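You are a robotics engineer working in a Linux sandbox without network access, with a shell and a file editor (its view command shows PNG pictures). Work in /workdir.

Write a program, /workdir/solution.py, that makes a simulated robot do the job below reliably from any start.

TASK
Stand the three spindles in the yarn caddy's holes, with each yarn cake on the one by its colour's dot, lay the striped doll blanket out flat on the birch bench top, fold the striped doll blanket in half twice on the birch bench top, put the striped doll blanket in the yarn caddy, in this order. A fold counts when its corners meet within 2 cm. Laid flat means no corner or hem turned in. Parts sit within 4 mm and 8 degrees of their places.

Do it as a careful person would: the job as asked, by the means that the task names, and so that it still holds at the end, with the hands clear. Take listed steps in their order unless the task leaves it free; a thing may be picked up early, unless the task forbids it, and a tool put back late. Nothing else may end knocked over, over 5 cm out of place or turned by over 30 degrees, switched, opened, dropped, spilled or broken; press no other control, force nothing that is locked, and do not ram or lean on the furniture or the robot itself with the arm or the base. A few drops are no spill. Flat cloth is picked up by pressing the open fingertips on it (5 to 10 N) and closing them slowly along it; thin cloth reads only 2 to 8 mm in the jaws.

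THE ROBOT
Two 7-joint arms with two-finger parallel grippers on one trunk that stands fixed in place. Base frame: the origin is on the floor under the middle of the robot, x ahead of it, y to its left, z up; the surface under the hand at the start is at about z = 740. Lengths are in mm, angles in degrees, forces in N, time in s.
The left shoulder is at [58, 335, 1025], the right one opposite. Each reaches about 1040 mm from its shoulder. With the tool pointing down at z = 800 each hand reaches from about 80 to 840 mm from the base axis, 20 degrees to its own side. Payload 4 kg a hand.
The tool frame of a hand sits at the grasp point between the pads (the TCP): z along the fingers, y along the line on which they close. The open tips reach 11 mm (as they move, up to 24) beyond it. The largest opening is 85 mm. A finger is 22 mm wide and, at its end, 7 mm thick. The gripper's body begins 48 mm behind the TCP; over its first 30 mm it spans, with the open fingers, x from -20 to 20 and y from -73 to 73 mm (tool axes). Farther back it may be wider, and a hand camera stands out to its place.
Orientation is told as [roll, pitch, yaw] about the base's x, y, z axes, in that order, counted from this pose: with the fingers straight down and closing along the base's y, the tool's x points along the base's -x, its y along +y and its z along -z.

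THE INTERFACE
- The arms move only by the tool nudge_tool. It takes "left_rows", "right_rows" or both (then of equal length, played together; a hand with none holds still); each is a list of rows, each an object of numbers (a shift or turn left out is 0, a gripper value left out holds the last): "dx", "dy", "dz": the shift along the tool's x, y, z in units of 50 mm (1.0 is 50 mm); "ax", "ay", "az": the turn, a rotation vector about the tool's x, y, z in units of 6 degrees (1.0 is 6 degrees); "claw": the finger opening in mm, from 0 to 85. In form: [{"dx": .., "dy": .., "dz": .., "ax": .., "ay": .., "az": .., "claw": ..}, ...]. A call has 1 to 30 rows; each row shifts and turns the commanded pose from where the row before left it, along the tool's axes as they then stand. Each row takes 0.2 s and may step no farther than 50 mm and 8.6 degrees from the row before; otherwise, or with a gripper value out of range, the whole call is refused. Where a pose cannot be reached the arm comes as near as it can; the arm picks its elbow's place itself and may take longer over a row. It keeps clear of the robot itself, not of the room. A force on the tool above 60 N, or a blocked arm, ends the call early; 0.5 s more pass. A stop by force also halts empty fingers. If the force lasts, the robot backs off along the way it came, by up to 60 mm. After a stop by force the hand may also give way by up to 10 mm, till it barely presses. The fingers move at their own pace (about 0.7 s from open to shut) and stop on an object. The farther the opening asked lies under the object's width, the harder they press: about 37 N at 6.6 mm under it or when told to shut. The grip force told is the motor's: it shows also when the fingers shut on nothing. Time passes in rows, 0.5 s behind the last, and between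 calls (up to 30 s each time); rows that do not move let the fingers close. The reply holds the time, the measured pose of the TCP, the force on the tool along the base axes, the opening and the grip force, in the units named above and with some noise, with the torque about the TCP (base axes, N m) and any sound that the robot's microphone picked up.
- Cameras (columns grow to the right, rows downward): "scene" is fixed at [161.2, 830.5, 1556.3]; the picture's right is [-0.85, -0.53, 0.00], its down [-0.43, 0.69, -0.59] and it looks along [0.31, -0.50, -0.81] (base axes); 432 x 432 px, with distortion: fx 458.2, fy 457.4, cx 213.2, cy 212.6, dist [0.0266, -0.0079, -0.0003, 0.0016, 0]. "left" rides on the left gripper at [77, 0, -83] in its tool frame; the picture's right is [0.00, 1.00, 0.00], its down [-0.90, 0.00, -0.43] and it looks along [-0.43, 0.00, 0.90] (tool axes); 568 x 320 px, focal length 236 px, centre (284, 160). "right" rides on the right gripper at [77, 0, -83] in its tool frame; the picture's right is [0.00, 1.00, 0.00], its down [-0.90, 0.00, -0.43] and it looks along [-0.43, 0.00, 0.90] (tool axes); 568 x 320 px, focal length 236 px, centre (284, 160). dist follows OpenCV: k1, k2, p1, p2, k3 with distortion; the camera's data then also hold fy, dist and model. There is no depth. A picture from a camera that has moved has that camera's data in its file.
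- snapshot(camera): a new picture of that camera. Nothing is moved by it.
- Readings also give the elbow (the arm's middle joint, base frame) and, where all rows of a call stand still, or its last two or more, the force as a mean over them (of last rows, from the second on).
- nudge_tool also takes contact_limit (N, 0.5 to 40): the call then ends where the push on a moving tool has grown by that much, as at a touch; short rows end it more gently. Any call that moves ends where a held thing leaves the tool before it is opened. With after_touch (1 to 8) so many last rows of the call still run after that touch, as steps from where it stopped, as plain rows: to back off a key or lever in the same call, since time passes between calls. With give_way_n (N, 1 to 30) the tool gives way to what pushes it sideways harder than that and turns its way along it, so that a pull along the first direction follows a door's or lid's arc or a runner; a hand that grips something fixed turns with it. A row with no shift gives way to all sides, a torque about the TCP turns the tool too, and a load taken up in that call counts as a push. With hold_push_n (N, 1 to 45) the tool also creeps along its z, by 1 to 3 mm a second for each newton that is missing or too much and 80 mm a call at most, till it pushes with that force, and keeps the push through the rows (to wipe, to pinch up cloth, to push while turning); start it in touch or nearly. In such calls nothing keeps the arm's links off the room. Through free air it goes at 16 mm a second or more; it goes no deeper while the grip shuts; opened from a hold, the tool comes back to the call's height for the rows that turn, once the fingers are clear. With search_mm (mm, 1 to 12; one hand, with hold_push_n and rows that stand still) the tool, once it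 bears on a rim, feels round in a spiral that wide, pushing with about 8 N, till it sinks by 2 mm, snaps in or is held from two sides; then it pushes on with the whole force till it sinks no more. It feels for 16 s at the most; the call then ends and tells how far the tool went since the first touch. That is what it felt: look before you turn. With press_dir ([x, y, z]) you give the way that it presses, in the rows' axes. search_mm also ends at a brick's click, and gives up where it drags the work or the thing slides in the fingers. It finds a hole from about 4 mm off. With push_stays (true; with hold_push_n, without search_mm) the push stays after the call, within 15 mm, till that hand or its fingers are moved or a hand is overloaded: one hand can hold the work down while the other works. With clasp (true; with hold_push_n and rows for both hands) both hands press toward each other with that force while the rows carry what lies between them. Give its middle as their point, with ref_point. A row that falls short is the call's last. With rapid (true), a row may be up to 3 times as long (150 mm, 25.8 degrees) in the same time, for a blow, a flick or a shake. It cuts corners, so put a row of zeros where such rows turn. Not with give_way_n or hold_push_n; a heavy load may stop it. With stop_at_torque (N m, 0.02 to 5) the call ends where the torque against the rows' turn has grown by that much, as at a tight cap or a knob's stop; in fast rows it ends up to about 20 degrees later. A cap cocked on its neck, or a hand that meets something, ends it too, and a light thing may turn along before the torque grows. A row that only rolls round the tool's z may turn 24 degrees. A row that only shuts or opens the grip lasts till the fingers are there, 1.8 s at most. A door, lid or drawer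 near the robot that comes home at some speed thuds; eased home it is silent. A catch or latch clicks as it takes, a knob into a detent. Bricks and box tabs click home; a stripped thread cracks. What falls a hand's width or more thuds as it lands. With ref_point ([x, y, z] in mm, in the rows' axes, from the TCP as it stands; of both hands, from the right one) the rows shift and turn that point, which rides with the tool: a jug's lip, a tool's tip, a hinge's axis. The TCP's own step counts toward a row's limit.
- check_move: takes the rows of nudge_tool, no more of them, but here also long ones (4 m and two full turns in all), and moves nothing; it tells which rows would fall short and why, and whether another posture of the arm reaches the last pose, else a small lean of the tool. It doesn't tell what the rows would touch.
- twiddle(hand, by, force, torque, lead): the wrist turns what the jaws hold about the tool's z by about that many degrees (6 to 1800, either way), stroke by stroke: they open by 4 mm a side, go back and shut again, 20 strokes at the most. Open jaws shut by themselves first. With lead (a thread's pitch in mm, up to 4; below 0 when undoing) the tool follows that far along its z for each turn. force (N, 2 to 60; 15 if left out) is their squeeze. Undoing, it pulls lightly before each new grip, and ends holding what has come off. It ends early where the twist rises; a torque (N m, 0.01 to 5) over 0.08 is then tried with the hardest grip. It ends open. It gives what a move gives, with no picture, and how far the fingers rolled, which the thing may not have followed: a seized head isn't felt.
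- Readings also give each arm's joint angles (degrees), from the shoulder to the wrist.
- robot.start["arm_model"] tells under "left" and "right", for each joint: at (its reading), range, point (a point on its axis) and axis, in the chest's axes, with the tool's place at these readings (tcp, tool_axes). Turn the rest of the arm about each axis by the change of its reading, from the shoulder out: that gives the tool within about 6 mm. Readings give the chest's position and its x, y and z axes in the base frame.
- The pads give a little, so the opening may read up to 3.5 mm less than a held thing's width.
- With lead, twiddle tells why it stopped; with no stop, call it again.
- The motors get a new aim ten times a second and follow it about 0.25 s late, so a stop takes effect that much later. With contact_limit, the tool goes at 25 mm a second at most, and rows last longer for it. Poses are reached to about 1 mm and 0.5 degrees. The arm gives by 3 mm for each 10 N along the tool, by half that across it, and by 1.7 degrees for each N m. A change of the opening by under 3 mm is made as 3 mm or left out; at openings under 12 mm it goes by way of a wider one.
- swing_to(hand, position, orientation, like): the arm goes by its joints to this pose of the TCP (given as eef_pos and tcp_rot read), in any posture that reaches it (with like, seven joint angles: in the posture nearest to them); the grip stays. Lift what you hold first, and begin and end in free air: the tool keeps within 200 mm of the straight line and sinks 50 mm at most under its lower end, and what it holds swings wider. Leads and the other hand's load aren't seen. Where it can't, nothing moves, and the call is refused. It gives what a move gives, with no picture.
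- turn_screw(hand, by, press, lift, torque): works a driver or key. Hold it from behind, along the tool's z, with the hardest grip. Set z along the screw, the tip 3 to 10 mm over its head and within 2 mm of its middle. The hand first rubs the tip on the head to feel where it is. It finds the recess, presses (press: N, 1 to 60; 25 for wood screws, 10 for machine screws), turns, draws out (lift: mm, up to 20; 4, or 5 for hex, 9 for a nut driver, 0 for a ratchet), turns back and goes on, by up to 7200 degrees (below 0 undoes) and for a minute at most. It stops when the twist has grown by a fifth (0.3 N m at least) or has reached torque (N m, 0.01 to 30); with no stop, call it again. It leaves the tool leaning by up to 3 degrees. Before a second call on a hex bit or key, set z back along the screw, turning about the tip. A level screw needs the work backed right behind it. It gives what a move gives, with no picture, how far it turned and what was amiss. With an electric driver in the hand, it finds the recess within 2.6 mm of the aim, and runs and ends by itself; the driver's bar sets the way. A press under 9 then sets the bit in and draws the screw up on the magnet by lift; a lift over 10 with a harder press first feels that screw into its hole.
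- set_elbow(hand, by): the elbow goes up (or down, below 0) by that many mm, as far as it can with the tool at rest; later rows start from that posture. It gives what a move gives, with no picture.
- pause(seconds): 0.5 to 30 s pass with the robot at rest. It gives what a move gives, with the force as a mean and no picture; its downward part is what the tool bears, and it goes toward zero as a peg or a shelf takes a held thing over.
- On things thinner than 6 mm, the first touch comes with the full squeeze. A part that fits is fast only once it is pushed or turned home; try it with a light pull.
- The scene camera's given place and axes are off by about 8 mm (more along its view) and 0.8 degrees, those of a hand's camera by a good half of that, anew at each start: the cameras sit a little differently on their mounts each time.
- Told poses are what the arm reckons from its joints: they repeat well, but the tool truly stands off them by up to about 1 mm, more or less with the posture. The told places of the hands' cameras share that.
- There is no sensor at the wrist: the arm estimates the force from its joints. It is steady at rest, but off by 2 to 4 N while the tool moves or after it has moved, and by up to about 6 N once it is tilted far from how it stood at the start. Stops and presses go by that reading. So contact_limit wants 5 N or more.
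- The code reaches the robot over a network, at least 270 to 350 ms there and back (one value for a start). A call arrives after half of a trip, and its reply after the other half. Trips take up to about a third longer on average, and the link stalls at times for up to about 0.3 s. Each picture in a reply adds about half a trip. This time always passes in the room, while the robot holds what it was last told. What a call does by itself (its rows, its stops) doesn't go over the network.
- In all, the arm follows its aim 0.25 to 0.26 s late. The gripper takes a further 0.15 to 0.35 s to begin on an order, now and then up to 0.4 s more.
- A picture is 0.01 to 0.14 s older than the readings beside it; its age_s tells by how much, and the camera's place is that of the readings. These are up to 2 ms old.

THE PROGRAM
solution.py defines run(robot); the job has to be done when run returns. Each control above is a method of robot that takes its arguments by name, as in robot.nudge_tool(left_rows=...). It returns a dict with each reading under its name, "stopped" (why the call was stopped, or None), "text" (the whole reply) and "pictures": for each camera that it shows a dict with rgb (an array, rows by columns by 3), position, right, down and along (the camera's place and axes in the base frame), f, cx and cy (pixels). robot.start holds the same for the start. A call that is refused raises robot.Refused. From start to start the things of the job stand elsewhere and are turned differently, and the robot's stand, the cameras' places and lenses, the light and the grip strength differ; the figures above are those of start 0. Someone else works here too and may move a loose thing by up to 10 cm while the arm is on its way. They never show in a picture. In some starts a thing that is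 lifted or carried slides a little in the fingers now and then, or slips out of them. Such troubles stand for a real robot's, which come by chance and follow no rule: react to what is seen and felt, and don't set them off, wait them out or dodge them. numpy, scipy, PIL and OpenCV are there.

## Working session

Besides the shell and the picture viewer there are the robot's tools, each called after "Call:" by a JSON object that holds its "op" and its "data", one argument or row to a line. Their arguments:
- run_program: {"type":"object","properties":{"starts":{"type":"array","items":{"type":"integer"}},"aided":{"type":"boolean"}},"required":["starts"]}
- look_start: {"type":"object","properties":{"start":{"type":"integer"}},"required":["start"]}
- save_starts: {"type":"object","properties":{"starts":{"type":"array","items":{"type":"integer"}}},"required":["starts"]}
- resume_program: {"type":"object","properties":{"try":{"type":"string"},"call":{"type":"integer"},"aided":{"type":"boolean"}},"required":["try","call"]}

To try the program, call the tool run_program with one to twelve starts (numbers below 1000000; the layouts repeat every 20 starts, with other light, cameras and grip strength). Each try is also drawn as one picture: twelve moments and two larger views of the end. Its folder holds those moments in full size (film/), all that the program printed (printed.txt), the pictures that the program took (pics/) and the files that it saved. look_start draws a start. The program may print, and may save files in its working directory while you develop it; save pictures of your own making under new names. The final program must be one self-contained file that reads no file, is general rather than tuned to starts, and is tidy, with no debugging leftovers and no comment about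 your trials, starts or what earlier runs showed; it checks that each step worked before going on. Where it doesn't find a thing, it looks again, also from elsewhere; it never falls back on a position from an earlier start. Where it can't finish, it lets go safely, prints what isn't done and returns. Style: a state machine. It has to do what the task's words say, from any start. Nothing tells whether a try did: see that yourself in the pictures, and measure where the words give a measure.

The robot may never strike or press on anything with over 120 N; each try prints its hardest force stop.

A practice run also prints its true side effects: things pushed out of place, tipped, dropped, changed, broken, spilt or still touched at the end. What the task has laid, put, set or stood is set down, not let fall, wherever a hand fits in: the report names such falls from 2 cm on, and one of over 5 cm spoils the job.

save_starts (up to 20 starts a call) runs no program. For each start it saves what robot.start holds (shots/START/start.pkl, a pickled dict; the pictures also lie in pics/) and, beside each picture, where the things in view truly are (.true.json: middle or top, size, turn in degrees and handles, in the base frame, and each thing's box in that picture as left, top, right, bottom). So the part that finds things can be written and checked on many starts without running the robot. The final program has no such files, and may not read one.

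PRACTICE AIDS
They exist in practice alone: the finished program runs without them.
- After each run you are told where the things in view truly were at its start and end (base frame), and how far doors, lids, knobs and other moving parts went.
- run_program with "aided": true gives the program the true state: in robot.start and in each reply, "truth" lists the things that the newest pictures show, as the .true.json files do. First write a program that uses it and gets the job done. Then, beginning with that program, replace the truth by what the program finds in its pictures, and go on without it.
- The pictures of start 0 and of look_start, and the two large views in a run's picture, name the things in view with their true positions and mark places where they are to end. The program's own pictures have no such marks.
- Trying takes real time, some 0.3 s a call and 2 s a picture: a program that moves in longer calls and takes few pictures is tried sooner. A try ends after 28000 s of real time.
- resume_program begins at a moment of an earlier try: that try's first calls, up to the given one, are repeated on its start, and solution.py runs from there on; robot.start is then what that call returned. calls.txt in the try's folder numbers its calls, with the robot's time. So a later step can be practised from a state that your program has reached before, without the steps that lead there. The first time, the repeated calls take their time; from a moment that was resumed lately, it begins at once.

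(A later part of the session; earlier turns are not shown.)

Call:
{"op": "run_program", "data": {
  "starts": [0],
  "aided": true
}}

```text
start 0: the program ran to its end; ended at 25 s after 17 calls; force stops 0; side effects: none; picture: runs/003_start0/film.png
truly, at the start (base frame, mm): caddy spindle middle [491.0, 494.0, 752.0], turned 91.0 degrees; yarn cake middle [397.0, 552.0, 766.0], turned -89.0 degrees; caddy spindle middle [490.0, 554.0, 752.0], turned 91.0 degrees; yarn cake middle [395.0, 632.0, 766.0], turned -89.0 degrees; caddy spindle middle [489.0, 614.0, 752.0], turned 91.0 degrees; yarn cake middle [398.0, 472.0, 766.0], turned -89.0 degrees; striped doll blanket middle [447.0, 171.0, 765.0], its own corners [[462.0, 152.0, 743.0], [462.0, 260.0, 743.0], [402.0, 236.0, 758.0], [377.0, 44.0, 743.0]], 26% lying open; birch bench top top [635.0, 455.0, 740.0], turned -90.0 degrees; yarn caddy top [446.0, 553.0, 746.0], turned 91.0 degrees; yarn caddy middle [402.0, 552.0, 756.0], turned 91.0 degrees; orange jumper middle [663.0, -137.0, 769.0], its own corners (two of the hem, then the upper outer ends) [[769.0, -144.0, 744.0], [565.0, -207.0, 743.0], [609.0, -148.0, 743.0], [660.0, -86.0, 743.0]], the middle of its top edge [694.0, -191.0, 741.0], 17% lying open
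truly, at the end (base frame, mm): caddy spindle middle [491.0, 494.0, 752.0], turned 91.0 degrees; yarn cake middle [397.0, 552.0, 766.0], turned -89.0 degrees; caddy spindle middle [490.0, 554.0, 752.0], turned 91.0 degrees; yarn cake middle [395.0, 632.0, 766.0], turned -89.0 degrees; caddy spindle middle [489.0, 614.0, 752.0], turned 91.0 degrees; yarn cake middle [398.0, 472.0, 766.0], turned -89.0 degrees; striped doll blanket middle [447.0, 171.0, 765.0], its own corners [[462.0, 152.0, 743.0], [462.0, 260.0, 743.0], [402.0, 236.0, 758.0], [377.0, 44.0, 743.0]], 26% lying open; birch bench top top [635.0, 455.0, 740.0], turned -90.0 degrees; yarn caddy top [446.0, 553.0, 746.0], turned 91.0 degrees; yarn caddy middle [402.0, 552.0, 756.0], turned 91.0 degrees; orange jumper middle [663.0, -137.0, 769.0], its own corners (two of the hem, then the upper outer ends) [[769.0, -144.0, 744.0], [565.0, -207.0, 743.0], [609.0, -148.0, 743.0], [660.0, -86.0, 743.0]], the middle of its top edge [694.0, -191.0, 741.0], 17% lying open
'truth', 'pictures']
right hand would fall short: row 1 (row 1: joint 4, 6 at its end (1 is at the shoulder); short by 499.0 mm and 0.0 degrees; no clear posture reaches the last pose from here)
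{'stopped': None, 'text': 'right hand would fall short: row 1 (row 1: joint 4, 6 at its end (1 is at the shoulder); short by 49.0 mm and 0.0 degrees; no clear posture reaches the last pose from here; it does with the tool turned by [28.0, 0.0, -11.0] degrees about the base axes)', 'right hand would fall short': 'row 1 (row 1: joint 4, 6 at its end (1 is at the shoulder); short by 49.0 mm and 0.0 degrees; no clear posture reaches the last pose from here; it does with the tool turned by [28.0, 0.0, -11.0] degrees about the base axes)', 'truth': [{'name': 'caddy spindle', 'centre': [491.0, 494.0, 752.0], 'size': [11.0, 11.0, 85.0], 'yaw': 91.0, 'tilt': 90, 'foot_top_z': [746.0, 757.0]}, {'name': 'yarn cake', 'centre': [397.0, 552.0, 766.0], 'size': [54.0, 51.0, 40.0], 'yaw': -89.0, 'tilt': 0, 'foot_top_z': [746.0, 786.0]}, {'name': 'caddy spindle', 'centre': [490.0, 554.0, 752.0], 'size': [11.0, 11.0, 85.0], 'yaw': 91.0, 'tilt': 90, 'foot_top_z': [746.0, 757.0]}, {'name': 'yarn cake', 'centre': [395.0, 632.0, 766.0], 'size': [54.0, 51.0, 40.0], 'yaw': -89.0, 'tilt': 0, 'foot_top_z': [746.0, 786.0]}, {'name': 'caddy spindle', 'centre': [489.0, 614.0, 752.0], 'size': [11.0, 11.0, 85.0], 'yaw': 91.0, 'tilt': 90, 'foot_top_z': [746.0, 757.0]}, {'name': 'yarn cake', 'centre': [398.0, 472.0, 766.0], 'size': [54.0, 51.0, 40.0], 'yaw': -89.0, 'tilt': 0, 'foot_top_z': [746.0, 786.0]}, {'name': 'striped doll blanket', 'centre': [447.0, 171.0, 765.0], 'corners': [[353.0, 84.0, 749.0], [394.0, 24.0, 744.0], [507.0, 199.0, 743.0], [466.0, 267.0, 776.0]], 'top_z': 812.0, 'own_corners': [[462.0, 152.0, 743.0], [462.0, 260.0, 743.0], [402.0, 236.0, 758.0], [377.0, 44.0, 743.0]], 'lies_open': 0.26}, {'name': 'yarn caddy', 'top': [446.0, 553.0, 746.0], 'size': [240.0, 226.0], 'yaw': 91.0}, {'name':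 'yarn caddy', 'centre': [402.0, 552.0, 756.0], 'size': [256.0, 330.0, 32.0], 'yaw': 91.0, 'tilt': 0, 'foot_top_z': [740.0, 772.0]}, {'name': 'orange jumper', 'centre': [663.0, -137.0, 769.0], 'corners': [[593.0, -64.0, 750.0], [561.0, -205.0, 742.0], [767.0, -147.0, 745.0], [696.0, -52.0, 770.0]], 'top_z': 846.0, 'own_corners': [[769.0, -144.0, 744.0], [565.0, -207.0, 743.0], [609.0, -148.0, 743.0], [660.0, -86.0, 743.0]], 'lies_open': 0.17, 'neck': [694.0, -191.0, 741.0]}], 'pictures': {}}
```

```bash
cd /workdir; ls -R runs | head -80
```

```text
runs:
002_start1
003_start0

runs/002_start1:
pics

runs/002_start1/pics:
000_left.json
000_left.png
000_right.json
000_right.png
000_scene.json
000_scene.png

runs/003_start0:
calls.txt
film
film.png
pics
printed.txt
solution.py

runs/003_start0/film:
00_0s.png
01_0s.png
02_8s.png
03_8s.png
04_8s.png
05_14s.png
06_14s.png
07_21s.png
08_21s.png
09_21s.png
10_25s.png
11_25s.png

runs/003_start0/pics:
000_left.json
000_left.png
000_right.json
000_right.png
000_scene.json
000_scene.png
002_left.json
002_left.png
004_left.json
004_left.png
007_left.json
007_left.png
009_left.json
009_left.png
012_left.json
012_left.png
016_right.json
016_right.png
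018_right.json
018_right.png
```

```bash
cd /workdir; cat runs/003_start0/printed.txt | cut -c1-600; cat runs/003_start0/calls.txt | cut -c1-200
cat > dev/mont.py <<'EOF'
import sys
from PIL import Image, ImageDraw
def mont(files, out, cols=2, scale=1.0):
    ims=[Image.open(f).convert('RGB') for f in files]
    w=max(i.width for i in ims); h=max(i.height for i in ims)
    w=int(w*scale); h=int(h*scale)
    rows=(len(ims)+cols-1)//cols
    M=Image.new('RGB',(w*cols,h*rows))
    for k,(i,f) in enumerate(zip(ims,files)):
        i=i.resize((int(i.width*scale),int(i.height*scale)),Image.LANCZOS)
        ImageDraw.Draw(i).text((3,3),f.split('/')[-1],fill=(255,0,0))
        M.paste(i,((k%cols)*w,(k//cols)*h))
    M.save(out)
if __name__=='__main__':
    mont(sys.argv[4:], sys.argv[1], int(sys.argv[2]), float(sys.argv[3]))
EOF
python3 dev/mont.py tmp/m.png 2 1.3 runs/003_start0/pics/{002,004,007,009,012}_left.png runs/003_start0/pics/{016,018}_right.png
```

```text
['Refused', 'start']
go left [520 553 900] [0. 0. 0.] -> [519.5, 553.7, 900.3] [0.0, 0.0, 0.0] [0.3, 0.1, 0.1] 85.3 None t 2.2 real 2.6 []
t: 2.2
left_eef_pos: [519.5, 553.7, 900.3]
left_tcp_rot: [0.0, 0.0, 0.0]
left_force: [0.3, 0.1, 0.1]
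left_ft_torque: [-0.06, 0.29, 0.19]
left_opening: 85.3
left_finger_force: 0.1
left_joint angles: [-16.1, 35.2, 16.3, 86.2, -10.8, 60.1, -145.0]
left_elbow: [293.0, 403.0, 1367.9]
right_eef_pos: [376.2, 7.3, 1033.7]
right_tcp_rot: [0.1, 0.0, 0.1]
right_force: [-0.4, 0.3, 0.0]
right_ft_torque: [0.05, -0.06, -0.12]
right_opening: 85.3
right_finger_force: 0.0
right_joint angles: [45.1, 21.9, -2.4, 81.5, 0.9, 76.6, 132.6]
right_elbow: [173.9, -223.0, 1415.0]
left joints allow a turn about the tool's z of: [360.0, -70.0]
chest position: [0.1, -0.1, 1024.7]
chest axes: [[1.0, 0.0, 0.0], [0.0, 1.0, 0.0], [0.0, 0.0, 1.0]]
snap left real 1.1 ['stopped', 'text', 'taken', 'truth', 'pictures']
taken
go left [520 553 820] [0. 0. 0.] -> [520.0, 553.1, 819.5] [-0.1, 0.0, 0.0] [0.7, -0.7, 1.0] 85.3 None t 4.2 real 2.0 []
snap left real 1.1 ['stopped', 'text', 'taken', 'truth', 'pictures']
go left [490 590 800] [ 0.  0. 90.] -> [492.7, 586.2, 801.7] [0.1, -0.4, 82.8] [0.0, -0.4, 0.0] 85.3 None t 8.5 real 5.1 []
snap left real 1.7 ['stopped', 'text', 'taken', 'truth', 'pictures']
go left [330 553 830] [0. 0. 0.] -> [329.3, 552.8, 830.7] [-0.2, 0.2, -0.2] [0.7, 1.3, 1.5] 85.3 None t 12.8 real 3.8 []
snap left real 1.1 ['stopped', 'text', 'taken', 'truth', 'pictures']
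go left [400 553 830] [0. 0. 0.] -> [401.6, 553.0, 829.3] [0.0, 0.0, -0.1] [-0.1, -0.2, -0.2] 85.3 None t 14.5 real 1.8 []
snap left real 1.6 ['stopped', 'text', 'taken', 'truth', 'pictures']
go left [ 420  553 1000] [0. 0. 0.] -> [418.9, 553.0, 1000.4] [0.0, -0.1, 0.4] [0.4, 1.2, -0.1] 85.3 None t 16.9 real 2.2 []
go right [470 160 900] [0. 0. 0.] -> [469.7, 160.3, 899.9] [-0.1, 0.2, 0.1] [0.1, -0.1, -0.2] 85.3 None t 21.2 real 5.5 []
snap right real 1.5 ['stopped', 'text', 'taken', 'truth', 'pictures']
go right [470 160 900] [ 0. 25.  0.] -> [470.4, 159.4, 899.6] [0.0, 21.4, -0.2] [-0.8, -0.1, -0.8] 85.3 None t 23.6 real 2.3 []
snap right real 1.0 ['stopped', 'text', 'taken', 'truth', 'pictures']
right hand would fall short: row 1 (row 1: joint 4, 6 at its end (1 is at the shoulder); short by 499.0 mm and 0.0 degrees; no clear posture reaches the last pose from here)
{'stopped': None, 'text': 'right hand would fall short: row 1 (row 1: joint 4, 6 at its end (1 is at the shoulder); short by 49.0 mm and 0.0 degrees; no clear posture reaches the last pose from here; it does with the tool turned by [28.0, 0.0, -11.0] degrees about the base axes)', 'right hand would fall short': 'row 1 (row 1: joint 4, 6 at its end (1 is at the shoulder); short by 49.0 mm and 0.0 degrees; no clear posture reaches the last pose from here; it does with the tool turned by [28.0, 0.0, -11.0] degrees about the base axes)', 'truth': [{'name': 'caddy spindle', 'centre': [491.0, 494.0,
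1 2.2 s nudge_tool
2 2.6 s snapshot
3 4.2 s nudge_tool
4 4.5 s snapshot
5 8.5 s nudge_tool
6 8.8 s snapshot
7 12.8 s nudge_tool
8 13.1 s snapshot
9 14.5 s nudge_tool
10 14.8 s snapshot
11 16.9 s nudge_tool
12 21.2 s nudge_tool
13 21.5 s snapshot
14 23.6 s nudge_tool
15 23.9 s snapshot
16 24.4 s check_move
17 24.7 s check_move
```

View /workdir/tmp/m.png

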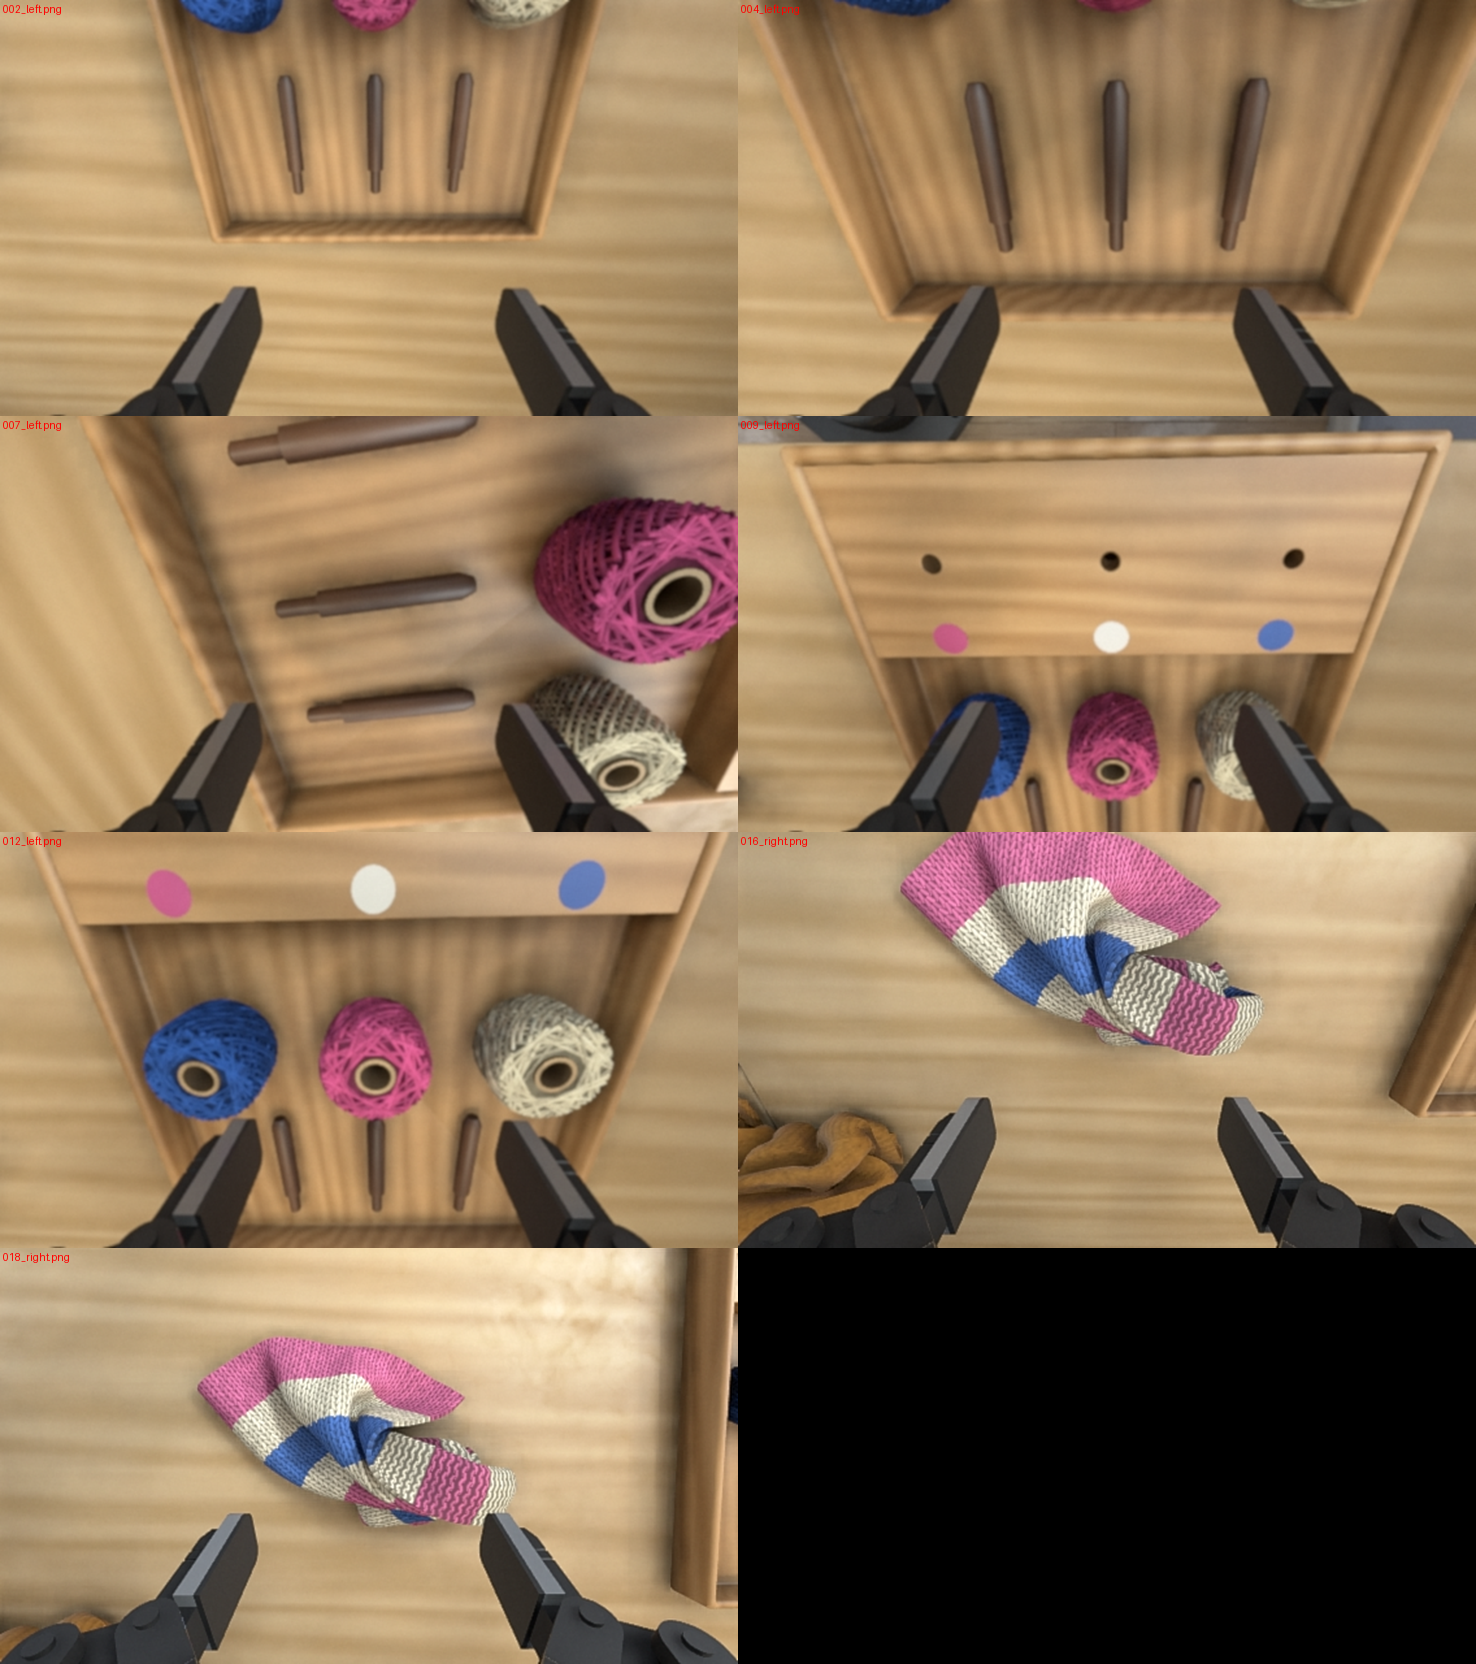

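```bash
cd /workdir && cat > dev/base1.py <<'EOF'
import time, math, pickle
import numpy as np
import cv2
from scipy.spatial.transform import Rotation as Rot
np.set_printoptions(precision=1, suppress=True, linewidth=200)
R0 = np.diag([-1.0, 1.0, -1.0])
def rpy(r, p, y):
    return Rot.from_euler('xyz', [r, p, y], degrees=True).as_matrix() @ R0
def to_rpy(R):
    return Rot.from_matrix(R @ R0.T).as_euler('xyz', degrees=True)
def pose_of(st, h):
    return np.array(st[h + '_eef_pos'], float), rpy(*st[h + '_tcp_rot'])
def nsteps(p0, Ra, p1, Rb, step, turn=8):
    return max(1, math.ceil(np.linalg.norm(p1 - p0) / step), math.ceil(np.degrees(Rot.from_matrix(Ra.T @ Rb).magnitude()) / turn))
def rows_between(p0, Ra, p1, Rb, n):
    rv = Rot.from_matrix(Ra.T @ Rb).as_rotvec()
    rows = []
    R = Ra.copy()
    for i in range(n):
        d = R.T @ (p1 - p0) / n / 50
        a = np.degrees(rv) / n / 6
        rows.append(dict(dx=d[0], dy=d[1], dz=d[2], ax=a[0], ay=a[1], az=a[2]))
        R = R @ Rot.from_rotvec(rv / n).as_matrix()
    return [{k: float(v) for k, v in r.items()} for r in rows]
class B:
    def __init__(s, robot):
        s.r = robot; s.st = robot.start
        if 'left_eef_pos' not in s.st: s.st = robot.pause(seconds=0.5)
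        s.cmd = {h: pose_of(s.st, h) for h in ('left', 'right')}
    def sync(s, h):
        s.cmd[h] = pose_of(s.st, h)
    def show(s, tag, hs):
        for h in hs:
            p, R = pose_of(s.st, h)
            print(tag, h, 'at', p, to_rpy(R), 'err', p - s.cmd[h][0], 'F', s.st[h + '_force'], 'open', s.st[h + '_opening'], s.st[h + '_finger_force'], s.st['stopped'], 't', s.st['t'])
    def path(s, ways, step=40, turn=8, claw=None, tag='go', **kw):
        """ways: list of {hand: (p, R[, claw])}"""
        hs = list(ways[0]); rows = {h: [] for h in hs}
        for w in ways:
            tg = {h: (np.array(w[h][0], float), s.cmd[h][1] if w[h][1] is None else w[h][1]) for h in hs}
            n = max(nsteps(*s.cmd[h], *tg[h], step, turn) for h in hs)
            for h in hs:
                rr = rows_between(*s.cmd[h], *tg[h], n)
                c = w[h][2] if len(w[h]) > 2 else claw
                if c is not None:
                    for r in rr: r['claw'] = float(c)
                rows[h] += rr; s.cmd[h] = tg[h]
        t = time.time()
        for i in range(0, len(rows[hs[0]]), 30):
            s.st = s.r.nudge_tool(**{h + '_rows': rows[h][i:i + 30] for h in hs}, **kw)
            if s.st['stopped']: break
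        s.show(tag + ' (%.1fs)' % (time.time() - t), hs)
        for h in hs:
            if s.st['stopped'] or np.linalg.norm(pose_of(s.st, h)[0] - s.cmd[h][0]) > 5: s.sync(h)
        return s.st
    def go(s, h, p, R=None, **kw):
        return s.path([{h: (p, R)}], **kw)
    def go2(s, pl, pr, Rl=None, Rr=None, **kw):
        return s.path([{'left': (pl, Rl), 'right': (pr, Rr)}], **kw)
    def by(s, h, d, **kw):
        return s.go(h, s.cmd[h][0] + d, **kw)
    def raw(s, tag='raw', **kw):
        t = time.time()
        s.st = s.r.nudge_tool(**kw)
        hs = [h for h in ('left', 'right') if h + '_rows' in kw]
        s.show(tag + ' (%.1fs)' % (time.time() - t), hs)
        return s.st
    def swing(s, h, p, R, like=None):
        t = time.time()
        kw = {} if like is None else dict(like=[float(x) for x in like])
        s.st = s.r.swing_to(hand=h, position=[float(x) for x in p], orientation=[float(x) for x in to_rpy(R)], **kw)
        s.cmd[h] = (np.array(p, float), R)
        s.show('swing (%.1fs)' % (time.time() - t), [h]); print('   q', s.st[h + '_joint angles'])
    def snap(s, *cs):
        for c in cs: r = s.r.snapshot(camera=c)
        s.last = r
        return r
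    def cloth(s, st=None):
        for t in (st or s.st).get('truth', []):
            if t['name'] == 'striped doll blanket':
                print('  cloth', {k: v for k, v in t.items() if k not in ('name', 'box')})
                return np.array(t['own_corners'])
EOF
cat dev/base1.py > solution.py; cat >> solution.py <<'EOF'
def run(robot):
    b = B(robot)
    C = b.cloth()
    A, Bc = C[3], C[2]
    b.go('right', [330, -60, 800], rpy(0, 0, 0), claw=40)
    for d in ([10,0,0],[0,10,0],[-10,0,0],[0,-10,0],[1,0,0],[1,0,0],[1,0,0],[-1,0,0],[-1,0,0],[-1,0,0],[0,0,0]):
        b.by('right', d)
    b.by('right', [0, 0, -60], contact_limit=6, step=10)
    print(b.st['text'])
    b.raw(right_rows=[{}] * 3)
    b.by('right', [0, 0, 5])
    b.raw(right_rows=[{}] * 5, hold_push_n=7)
    print(b.st['text']); b.sync('right')
    b.raw(right_rows=[{'claw': c} for c in (35, 30, 25, 20, 15, 10, 5, 0, 0, 0)], hold_push_n=7)
    b.sync('right')
    b.by('right', [0, 0, 40], claw=50)
    # corners
    b.go('right', [A[0] + 3, A[1] + 22, 800], rpy(0, 0, 0), claw=50)
    b.snap('right')
    b.by('right', [0, 0, -32])
    b.raw(right_rows=[{}] * 3, hold_push_n=7); b.snap('right')
    b.raw(right_rows=[{'claw': c} for c in (45, 40, 35, 30, 25, 20, 15, 10, 5, 0, 0, 0)], hold_push_n=7); b.sync('right')
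    b.snap('right'); b.cloth()
    b.by('right', [0, -40, 30]); b.snap('right', 'scene'); b.cloth()
    C = b.cloth(); Bc = C[2]
    b.go('left', [Bc[0] - 8, Bc[1] - 18, 900], rpy(0, 0, 0), claw=50)
    b.snap('left')
    b.go('left', [Bc[0] - 8, Bc[1] - 18, 768])
    b.raw(left_rows=[{}] * 3, hold_push_n=7); b.snap('left')
    b.raw(left_rows=[{'claw': c} for c in (45, 40, 35, 30, 25, 20, 15, 10, 5, 0, 0, 0)], hold_push_n=7); b.sync('left')
    b.snap('left'); b.cloth()
    b.go2([400, 210, 900], [400, 10, 900], step=25); b.snap('scene'); b.cloth()
    b.go2([450, 210, 1150], [450, 10, 1150], step=25); b.snap('scene', 'left'); b.cloth()
    for d in (105, 110, 115):
        b.go2([450, 110 + d, 1150], [450, 110 - d, 1150], step=25); b.cloth()
    b.snap('scene', 'left', 'right')
EOF
```

```text
(no output)
```

Call:
{"op": "run_program", "data": {
  "starts": [17],
  "aided": true
}}

```text
start 17: the program ran to its end; ended at 69 s after 46 calls; force stops 0; side effects: blanket is still touched; picture: runs/004_start17/film.png
truly, at the start (base frame, mm): caddy spindle middle [385.0, 475.0, 752.0], turned -21.0 degrees; yarn cake middle [474.0, 542.0, 766.0], turned 159.0 degrees; caddy spindle middle [441.0, 454.0, 752.0], turned -21.0 degrees; yarn cake middle [548.0, 514.0, 766.0], turned 159.0 degrees; caddy spindle middle [497.0, 433.0, 752.0], turned -21.0 degrees; yarn cake middle [399.0, 570.0, 766.0], turned 159.0 degrees; striped doll blanket middle [397.0, 171.0, 765.0], its own corners [[412.0, 152.0, 743.0], [412.0, 260.0, 743.0], [352.0, 236.0, 758.0], [327.0, 44.0, 743.0]], 26% lying open; birch bench top top [585.0, 455.0, 740.0], turned -90.0 degrees; yarn caddy top [456.0, 496.0, 746.0], turned -21.0 degrees; yarn caddy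 middle [472.0, 537.0, 756.0], turned -21.0 degrees; orange jumper middle [613.0, -137.0, 769.0], its own corners (two of the hem, then the upper outer ends) [[719.0, -144.0, 744.0], [515.0, -207.0, 743.0], [559.0, -148.0, 743.0], [610.0, -86.0, 743.0]], the middle of its top edge [644.0, -191.0, 741.0], 17% lying open
truly, at the end (base frame, mm): caddy spindle middle [385.0, 475.0, 752.0], turned -21.0 degrees; yarn cake middle [474.0, 542.0, 766.0], turned 159.0 degrees; caddy spindle middle [441.0, 454.0, 752.0], turned -21.0 degrees; yarn cake middle [548.0, 514.0, 766.0], turned 159.0 degrees; caddy spindle middle [497.0, 433.0, 752.0], turned -21.0 degrees; yarn cake middle [399.0, 570.0, 766.0], turned 159.0 degrees; striped doll blanket middle [459.0, 4.0, 958.0], its own corners [[468.0, 77.0, 837.0], [474.0, -30.0, 759.0], [408.0, -65.0, 955.0], [477.0, -31.0, 1078.0]], 13% lying open; birch bench top top [585.0, 455.0, 740.0], turned -90.0 degrees; yarn caddy top [456.0, 496.0, 746.0], turned -21.0 degrees; orange jumper middle [613.0, -137.0, 769.0], its own corners (two of the hem, then the upper outer ends) [[719.0, -144.0, 744.0], [515.0, -207.0, 743.0], [559.0, -148.0, 743.0], [610.0, -86.0, 743.0]], the middle of its top edge [644.0, -191.0, 741.0], 17% lying open
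893.0, 'own_corners': [[433.0, 128.0, 742.0], [414.0, 271.0, 743.0], [408.0, 208.0, 883.0], [425.0, -14.0, 830.0]], 'lies_open': 0.25}
go (9.3s) left at [ 448.1  207.1 1147. ] [-0.2  0.2 -0.6] err [-1.9 -2.9 -3. ] F [-2.0, -8.5, -2.7] open 3.6 25.1 None t 62.9
go (9.3s) right at [ 449.5   11.7 1146.7] [ 0.5 -0.2  0. ] err [-0.5  1.7 -3.3] F [1.2, 8.2, -1.0] open 7.5 8.8 None t 62.9
  cloth {'centre': [481.0, 77.0, 995.0], 'corners': [[457.0, 208.0, 1132.0], [428.0, 11.0, 1126.0], [527.0, -40.0, 839.0], [503.0, 218.0, 844.0]], 'top_z': 1142.0, 'own_corners': [[527.0, -40.0, 839.0], [503.0, 218.0, 844.0], [457.0, 208.0, 1132.0], [476.0, -16.0, 1077.0]], 'lies_open': 0.15}
go (3.2s) left at [ 448.4  211.6 1147.2] [-0.3  0.2 -0.7] err [-1.6 -3.4 -2.8] F [-2.2, -10.4, -1.8] open 4.4 25.0 None t 64.9
go (3.2s) right at [ 449.7    8.5 1147.3] [ 0.6 -0.2  0. ] err [-0.3  3.5 -2.7] F [2.4, 9.1, -0.8] open 8.3 10.7 None t 64.9
  cloth {'centre': [476.0, 76.0, 994.0], 'corners': [[427.0, 9.0, 1127.0], [501.0, -42.0, 835.0], [488.0, 219.0, 842.0], [458.0, 213.0, 1133.0]], 'top_z': 1140.0, 'own_corners': [[501.0, -42.0, 835.0], [488.0, 219.0, 842.0], [458.0, 213.0, 1133.0], [475.0, -21.0, 1078.0]], 'lies_open': 0.14}
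go (3.2s) left at [ 449.6  220.9 1148. ] [0. 0. 0.] err [-0.4  0.9 -2. ] F [-0.3, -0.5, -0.2] open 0.0 20.1 stopped in row 1 (left hand): the held thing left the tool; the commanded pose is now the measured one t 66.1
go (3.2s) right at [ 449.8   -1.4 1145.6] [-0.2  0.   0. ] err [-0.2 -1.4 -4.4] F [-0.4, -1.2, -1.1] open 6.0 4.9 stopped in row 1 (left hand): the held thing left the tool; the commanded pose is now the measured one t 66.1
  cloth {'centre': [458.0, -55.0, 966.0], 'corners': [[373.0, -46.0, 924.0], [424.0, -198.0, 820.0], [483.0, -163.0, 832.0], [520.0, 27.0, 1004.0]], 'top_z': 1135.0, 'own_corners': [[512.0, -6.0, 825.0], [424.0, -198.0, 820.0], [455.0, -112.0, 986.0], [476.0, -31.0, 1076.0]], 'lies_open': 0.22}
go (2.3s) left at [ 449.7  224.4 1150.1] [0. 0. 0.] err [-0.3 -0.6  0.1] F [-0.5, 0.4, -0.3] open 0.0 20.3 None t 67.2
go (2.3s) right at [ 449.6   -4.8 1149.6] [-0.2  0.   0.1] err [-0.4  0.2 -0.4] F [-0.9, -0.1, -1.6] open 6.0 5.2 None t 67.2
  cloth {'centre': [457.0, -31.0, 962.0], 'corners': [[386.0, -56.0, 957.0], [465.0, -164.0, 799.0], [517.0, 22.0, 1021.0], [395.0, 19.0, 932.0]], 'top_z': 1139.0, 'own_corners': [[488.0, 18.0, 828.0], [465.0, -164.0, 799.0], [386.0, -56.0, 957.0], [476.0, -32.0, 1079.0]], 'lies_open': 0.17}
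```

```bash
cd /workdir; cat runs/004_start17/printed.txt | cut -c1-330 | grep -v '^left_\|^right_\|^chest'; ls runs/004_start17/pics | grep png | tr '\n' ' '; python3 dev/mont.py tmp/m.png 3 0.9 $(ls runs/004_start17/pics/*.png | tail -n +4)
```

```text
  cloth {'centre': [397.0, 171.0, 765.0], 'corners': [[303.0, 84.0, 749.0], [344.0, 24.0, 744.0], [457.0, 199.0, 743.0], [416.0, 267.0, 776.0]], 'top_z': 812.0, 'own_corners': [[412.0, 152.0, 743.0], [412.0, 260.0, 743.0], [352.0, 236.0, 758.0], [327.0, 44.0, 743.0]], 'lies_open': 0.26}
go (3.0s) right at [329.9 -60.3 799.9] [0.  0.  0.1] err [-0.1 -0.3 -0.1] F [0.2, -0.3, -0.6] open 40.0 0.2 None t 1.9
go (1.7s) right at [340.3 -59.8 800.4] [-0.1  0.1  0.1] err [0.3 0.2 0.4] F [-0.1, -0.6, 0.0] open 40.0 0.0 None t 2.9
go (1.6s) right at [340.4 -49.9 800.8] [-0.1  0.   0.1] err [0.4 0.1 0.8] F [0.2, -0.1, -1.0] open 40.0 0.0 None t 4.0
go (1.5s) right at [330.2 -50.8 799.9] [-0.1  0.   0.1] err [ 0.2 -0.8 -0.1] F [-1.0, -0.1, -1.2] open 40.0 0.1 None t 5.1
go (2.1s) right at [329.9 -59.7 800.1] [0.  0.  0.1] err [-0.1  0.3  0.1] F [0.2, 0.5, -0.9] open 40.0 0.1 None t 6.1
go (1.3s) right at [331.7 -60.  800.2] [-0.1  0.   0. ] err [0.7 0.  0.2] F [0.5, -0.7, -0.9] open 40.0 0.1 None t 7.1
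go (1.5s) right at [332.4 -59.6 800.3] [-0.1  0.   0. ] err [0.4 0.4 0.3] F [-0.7, -0.9, -1.5] open 40.0 0.0 None t 8.2
go (1.4s) right at [333.7 -60.  800.3] [-0.1  0.   0. ] err [0.7 0.  0.3] F [0.0, -0.1, -0.8] open 40.0 0.0 None t 9.2
go (1.3s) right at [332.1 -59.6 800. ] [-0.1  0.   0.1] err [0.1 0.4 0. ] F [0.3, 0.2, -0.9] open 40.0 0.1 None t 10.2
go (2.2s) right at [331.1 -60.  800.1] [-0.1  0.   0.1] err [0.1 0.  0.1] F [0.3, -0.6, -1.7] open 40.0 0.1 None t 11.2
go (1.3s) right at [329.9 -59.6 799.9] [-0.1  0.   0.1] err [-0.1  0.4 -0.1] F [-1.0, -0.3, -1.7] open 40.0 0.0 None t 12.3
go (1.2s) right at [330.  -59.6 800. ] [-0.1  0.   0.1] err [0.  0.4 0. ] F [-0.9, -0.3, -1.7] open 40.0 0.1 None t 13.3
go (3.7s) right at [330.6 -59.8 762.1] [-0.1  0.   0. ] err [ 0.6  0.2 22.1] F [-0.4, -1.0, 0.2] open 40.0 0.0 stopped in row 5 (right hand): the force on the tool changed by as much as was asked; the commanded pose now lies on the row's line, as far along as the tool got t 16.1
t: 16.1
right joints allow a turn about the tool's z of: [360.0, -100.0]
stopped in row 5 (right hand): the force on the tool changed by as much as was asked; the commanded pose now lies on the row's line, as far along as the tool got
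raw (2.5s) right at [330.6 -59.6 762.2] [-0.1  0.   0.1] err [0.  0.2 0.1] F [-0.5, -0.9, -0.4] open 40.0 0.1 None t 17.6
go (1.3s) right at [330.3 -59.8 767.2] [0.  0.  0.1] err [-0.3  0.   0.1] F [-1.4, -0.8, -1.0] open 40.0 0.1 None t 18.6
raw (2.1s) right at [330.3 -59.9 762. ] [-0.1  0.   0.1] err [-0.3 -0.1 -5.1] F [-1.0, -1.2, 7.5] open 40.3 0.4 None t 20.4
t: 20.4
right joints allow a turn about the tool's z of: [360.0, -100.0]
raw (2.2s) right at [330.7 -59.7 763.7] [ 0.  -0.1  0.2] err [0.4 0.2 1.7] F [0.8, -0.3, -0.4] open 25.2 0.1 stopped in row 3 (right hand): the held thing left the tool; the commanded pose is now the measured one t 22.4
go (2.8s) right at [330.8 -59.4 803.9] [ 0.  -0.1  0.2] err [0.1 0.3 0.2] F [1.0, 0.5, -0.9] open 50.4 0.1 None t 23.9
go (2.0s) right at [329.7  65.8 799.7] [-0.3 -0.1  0.2] err [-0.3 -0.2 -0.3] F [-0.2, -0.8, -0.7] open 50.4 0.0 None t 25.6
go (3.6s) right at [330.5  65.9 768.7] [-0.1 -0.1  0.2] err [ 0.5 -0.1  0.7] F [-0.4, -0.4, -0.3] open 50.4 0.4 None t 27.1
raw (8.8s) right at [330.6  66.6 765.5] [ 0.1 -0.3  0.1] err [ 0.6  0.6 -2.5] F [-0.1, -1.1, 5.2] open 50.7 1.5 None t 28.6
raw (63.1s) right at [331.1  67.  768.7] [-0.  -0.2  0.1] err [1.1 1.  0.7] F [-1.0, -0.4, 6.8] open 8.3 10.2 None t 39.1
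  cloth {'centre': [386.0, 166.0, 762.0], 'corners': [[305.0, 221.0, 758.0], [347.0, 47.0, 742.0], [456.0, 161.0, 754.0], [407.0, 268.0, 776.0]], 'top_z': 806.0, 'own_corners': [[412.0, 152.0, 743.0], [413.0, 260.0, 743.0], [305.0, 221.0, 758.0], [329.0, 66.0, 741.0]], 'lies_open': 0.27}
go (8.2s) right at [329.8  25.2 794.5] [-0.1 -0.1  0.1] err [-1.3 -1.8 -4.2] F [-0.2, 0.1, -1.3] open 8.1 9.4 None t 40.9
  cloth {'centre': [374.0, 142.0, 762.0], 'corners': [[261.0, 165.0, 753.0], [343.0, 2.0, 758.0], [459.0, 171.0, 749.0], [412.0, 259.0, 743.0]], 'top_z': 795.0, 'own_corners': [[412.0, 146.0, 743.0], [412.0, 259.0, 743.0], [261.0, 165.0, 753.0], [328.0, 21.0, 759.0]], 'lies_open': 0.31}
  cloth {'centre': [374.0, 142.0, 762.0], 'corners': [[261.0, 165.0, 753.0], [343.0, 2.0, 758.0], [459.0, 171.0, 749.0], [412.0, 259.0, 743.0]], 'top_z': 795.0, 'own_corners': [[412.0, 146.0, 743.0], [412.0, 259.0, 743.0], [261.0, 165.0, 753.0], [328.0, 21.0, 759.0]], 'lies_open': 0.31}
go (20.1s) left at [253.5 146.5 898.9] [0.4 0.  0. ] err [ 0.5 -0.5 -1.1] F [0.9, 1.1, 0.0] open 50.4 0.1 None t 46.6
go (7.3s) left at [253.7 147.2 767.1] [0.2 0.  0. ] err [ 0.7  0.2 -0.9] F [-0.7, -1.5, -0.4] open 50.4 0.1 None t 48.7
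raw (4.5s) left at [254.1 146.9 761.1] [0.1 0.  0. ] err [ 1.1 -0.1 -6.9] F [0.4, -0.3, -0.3] open 50.4 0.1 None t 50.1
raw (14.7s) left at [253.5 146.7 763.9] [ 0.   0.  -0.1] err [ 0.5 -0.3 -4.1] F [-0.4, 1.2, 6.1] open 2.1 25.0 None t 56.2
  cloth {'centre': [374.0, 142.0, 762.0], 'corners': [[262.0, 147.0, 750.0], [343.0, 2.0, 759.0], [459.0, 171.0, 749.0], [412.0, 259.0, 743.0]], 'top_z': 795.0, 'own_corners': [[412.0, 146.0, 743.0], [412.0, 259.0, 743.0], [262.0, 147.0, 750.0], [329.0, 22.0, 759.0]], 'lies_open': 0.31}
go (9.0s) left at [399.8 207.7 897.9] [-0.3  0.2 -0.6] err [-0.2 -2.3 -2.1] F [-1.9, -7.7, -0.8] open 3.6 24.6 None t 59.3
go (9.0s) right at [400.5  13.3 898.4] [ 0.6 -0.3  0. ] err [ 0.5  3.3 -1.6] F [1.4, 7.5, -0.3] open 7.5 8.6 None t 59.3
  cloth {'centre': [414.0, 125.0, 796.0], 'corners': [[349.0, 217.0, 750.0], [425.0, -14.0, 830.0], [458.0, -10.0, 850.0], [414.0, 271.0, 743.0]], 'top_z': 893.0, 'own_corners': [[433.0, 128.0, 742.0], [414.0, 271.0, 743.0], [408.0, 208.0, 883.0], [425.0, -14.0, 830.0]], 'lies_open': 0.25}
go (9.3s) left at [ 448.1  207.1 1147. ] [-0.2  0.2 -0.6] err [-1.9 -2.9 -3. ] F [-2.0, -8.5, -2.7] open 3.6 25.1 None t 62.9
go (9.3s) right at [ 449.5   11.7 1146.7] [ 0.5 -0.2  0. ] err [-0.5  1.7 -3.3] F [1.2, 8.2, -1.0] open 7.5 8.8 None t 62.9
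  cloth {'centre': [481.0, 77.0, 995.0], 'corners': [[457.0, 208.0, 1132.0], [428.0, 11.0, 1126.0], [527.0, -40.0, 839.0], [503.0, 218.0, 844.0]], 'top_z': 1142.0, 'own_corners': [[527.0, -40.0, 839.0], [503.0, 218.0, 844.0], [457.0, 208.0, 1132.0], [476.0, -16.0, 1077.0]], 'lies_open': 0.15}
go (3.2s) left at [ 448.4  211.6 1147.2] [-0.3  0.2 -0.7] err [-1.6 -3.4 -2.8] F [-2.2, -10.4, -1.8] open 4.4 25.0 None t 64.9
go (3.2s) right at [ 449.7    8.5 1147.3] [ 0.6 -0.2  0. ] err [-0.3  3.5 -2.7] F [2.4, 9.1, -0.8] open 8.3 10.7 None t 64.9
  cloth {'centre': [476.0, 76.0, 994.0], 'corners': [[427.0, 9.0, 1127.0], [501.0, -42.0, 835.0], [488.0, 219.0, 842.0], [458.0, 213.0, 1133.0]], 'top_z': 1140.0, 'own_corners': [[501.0, -42.0, 835.0], [488.0, 219.0, 842.0], [458.0, 213.0, 1133.0], [475.0, -21.0, 1078.0]], 'lies_open': 0.14}
go (3.2s) left at [ 449.6  220.9 1148. ] [0. 0. 0.] err [-0.4  0.9 -2. ] F [-0.3, -0.5, -0.2] open 0.0 20.1 stopped in row 1 (left hand): the held thing left the tool; the commanded pose is now the measured one t 66.1
go (3.2s) right at [ 449.8   -1.4 1145.6] [-0.2  0.   0. ] err [-0.2 -1.4 -4.4] F [-0.4, -1.2, -1.1] open 6.0 4.9 stopped in row 1 (left hand): the held thing left the tool; the commanded pose is now the measured one t 66.1
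  cloth {'centre': [458.0, -55.0, 966.0], 'corners': [[373.0, -46.0, 924.0], [424.0, -198.0, 820.0], [483.0, -163.0, 832.0], [520.0, 27.0, 1004.0]], 'top_z': 1135.0, 'own_corners': [[512.0, -6.0, 825.0], [424.0, -198.0, 820.0], [455.0, -112.0, 986.0], [476.0, -31.0, 1076.0]], 'lies_open': 0.22}
go (2.3s) left at [ 449.7  224.4 1150.1] [0. 0. 0.] err [-0.3 -0.6  0.1] F [-0.5, 0.4, -0.3] open 0.0 20.3 None t 67.2
go (2.3s) right at [ 449.6   -4.8 1149.6] [-0.2  0.   0.1] err [-0.4  0.2 -0.4] F [-0.9, -0.1, -1.6] open 6.0 5.2 None t 67.2
  cloth {'centre': [457.0, -31.0, 962.0], 'corners': [[386.0, -56.0, 957.0], [465.0, -164.0, 799.0], [517.0, 22.0, 1021.0], [395.0, 19.0, 932.0]], 'top_z': 1139.0, 'own_corners': [[488.0, 18.0, 828.0], [465.0, -164.0, 799.0], [386.0, -56.0, 957.0], [476.0, -32.0, 1079.0]], 'lies_open': 0.17}
000_left.png 000_right.png 000_scene.png 024_right.png 028_right.png 031_right.png 033_right.png 034_scene.png 036_left.png 040_left.png 043_left.png 045_scene.png 047_scene.png 048_left.png 052_scene.png 053_left.png 054_right.png 
```

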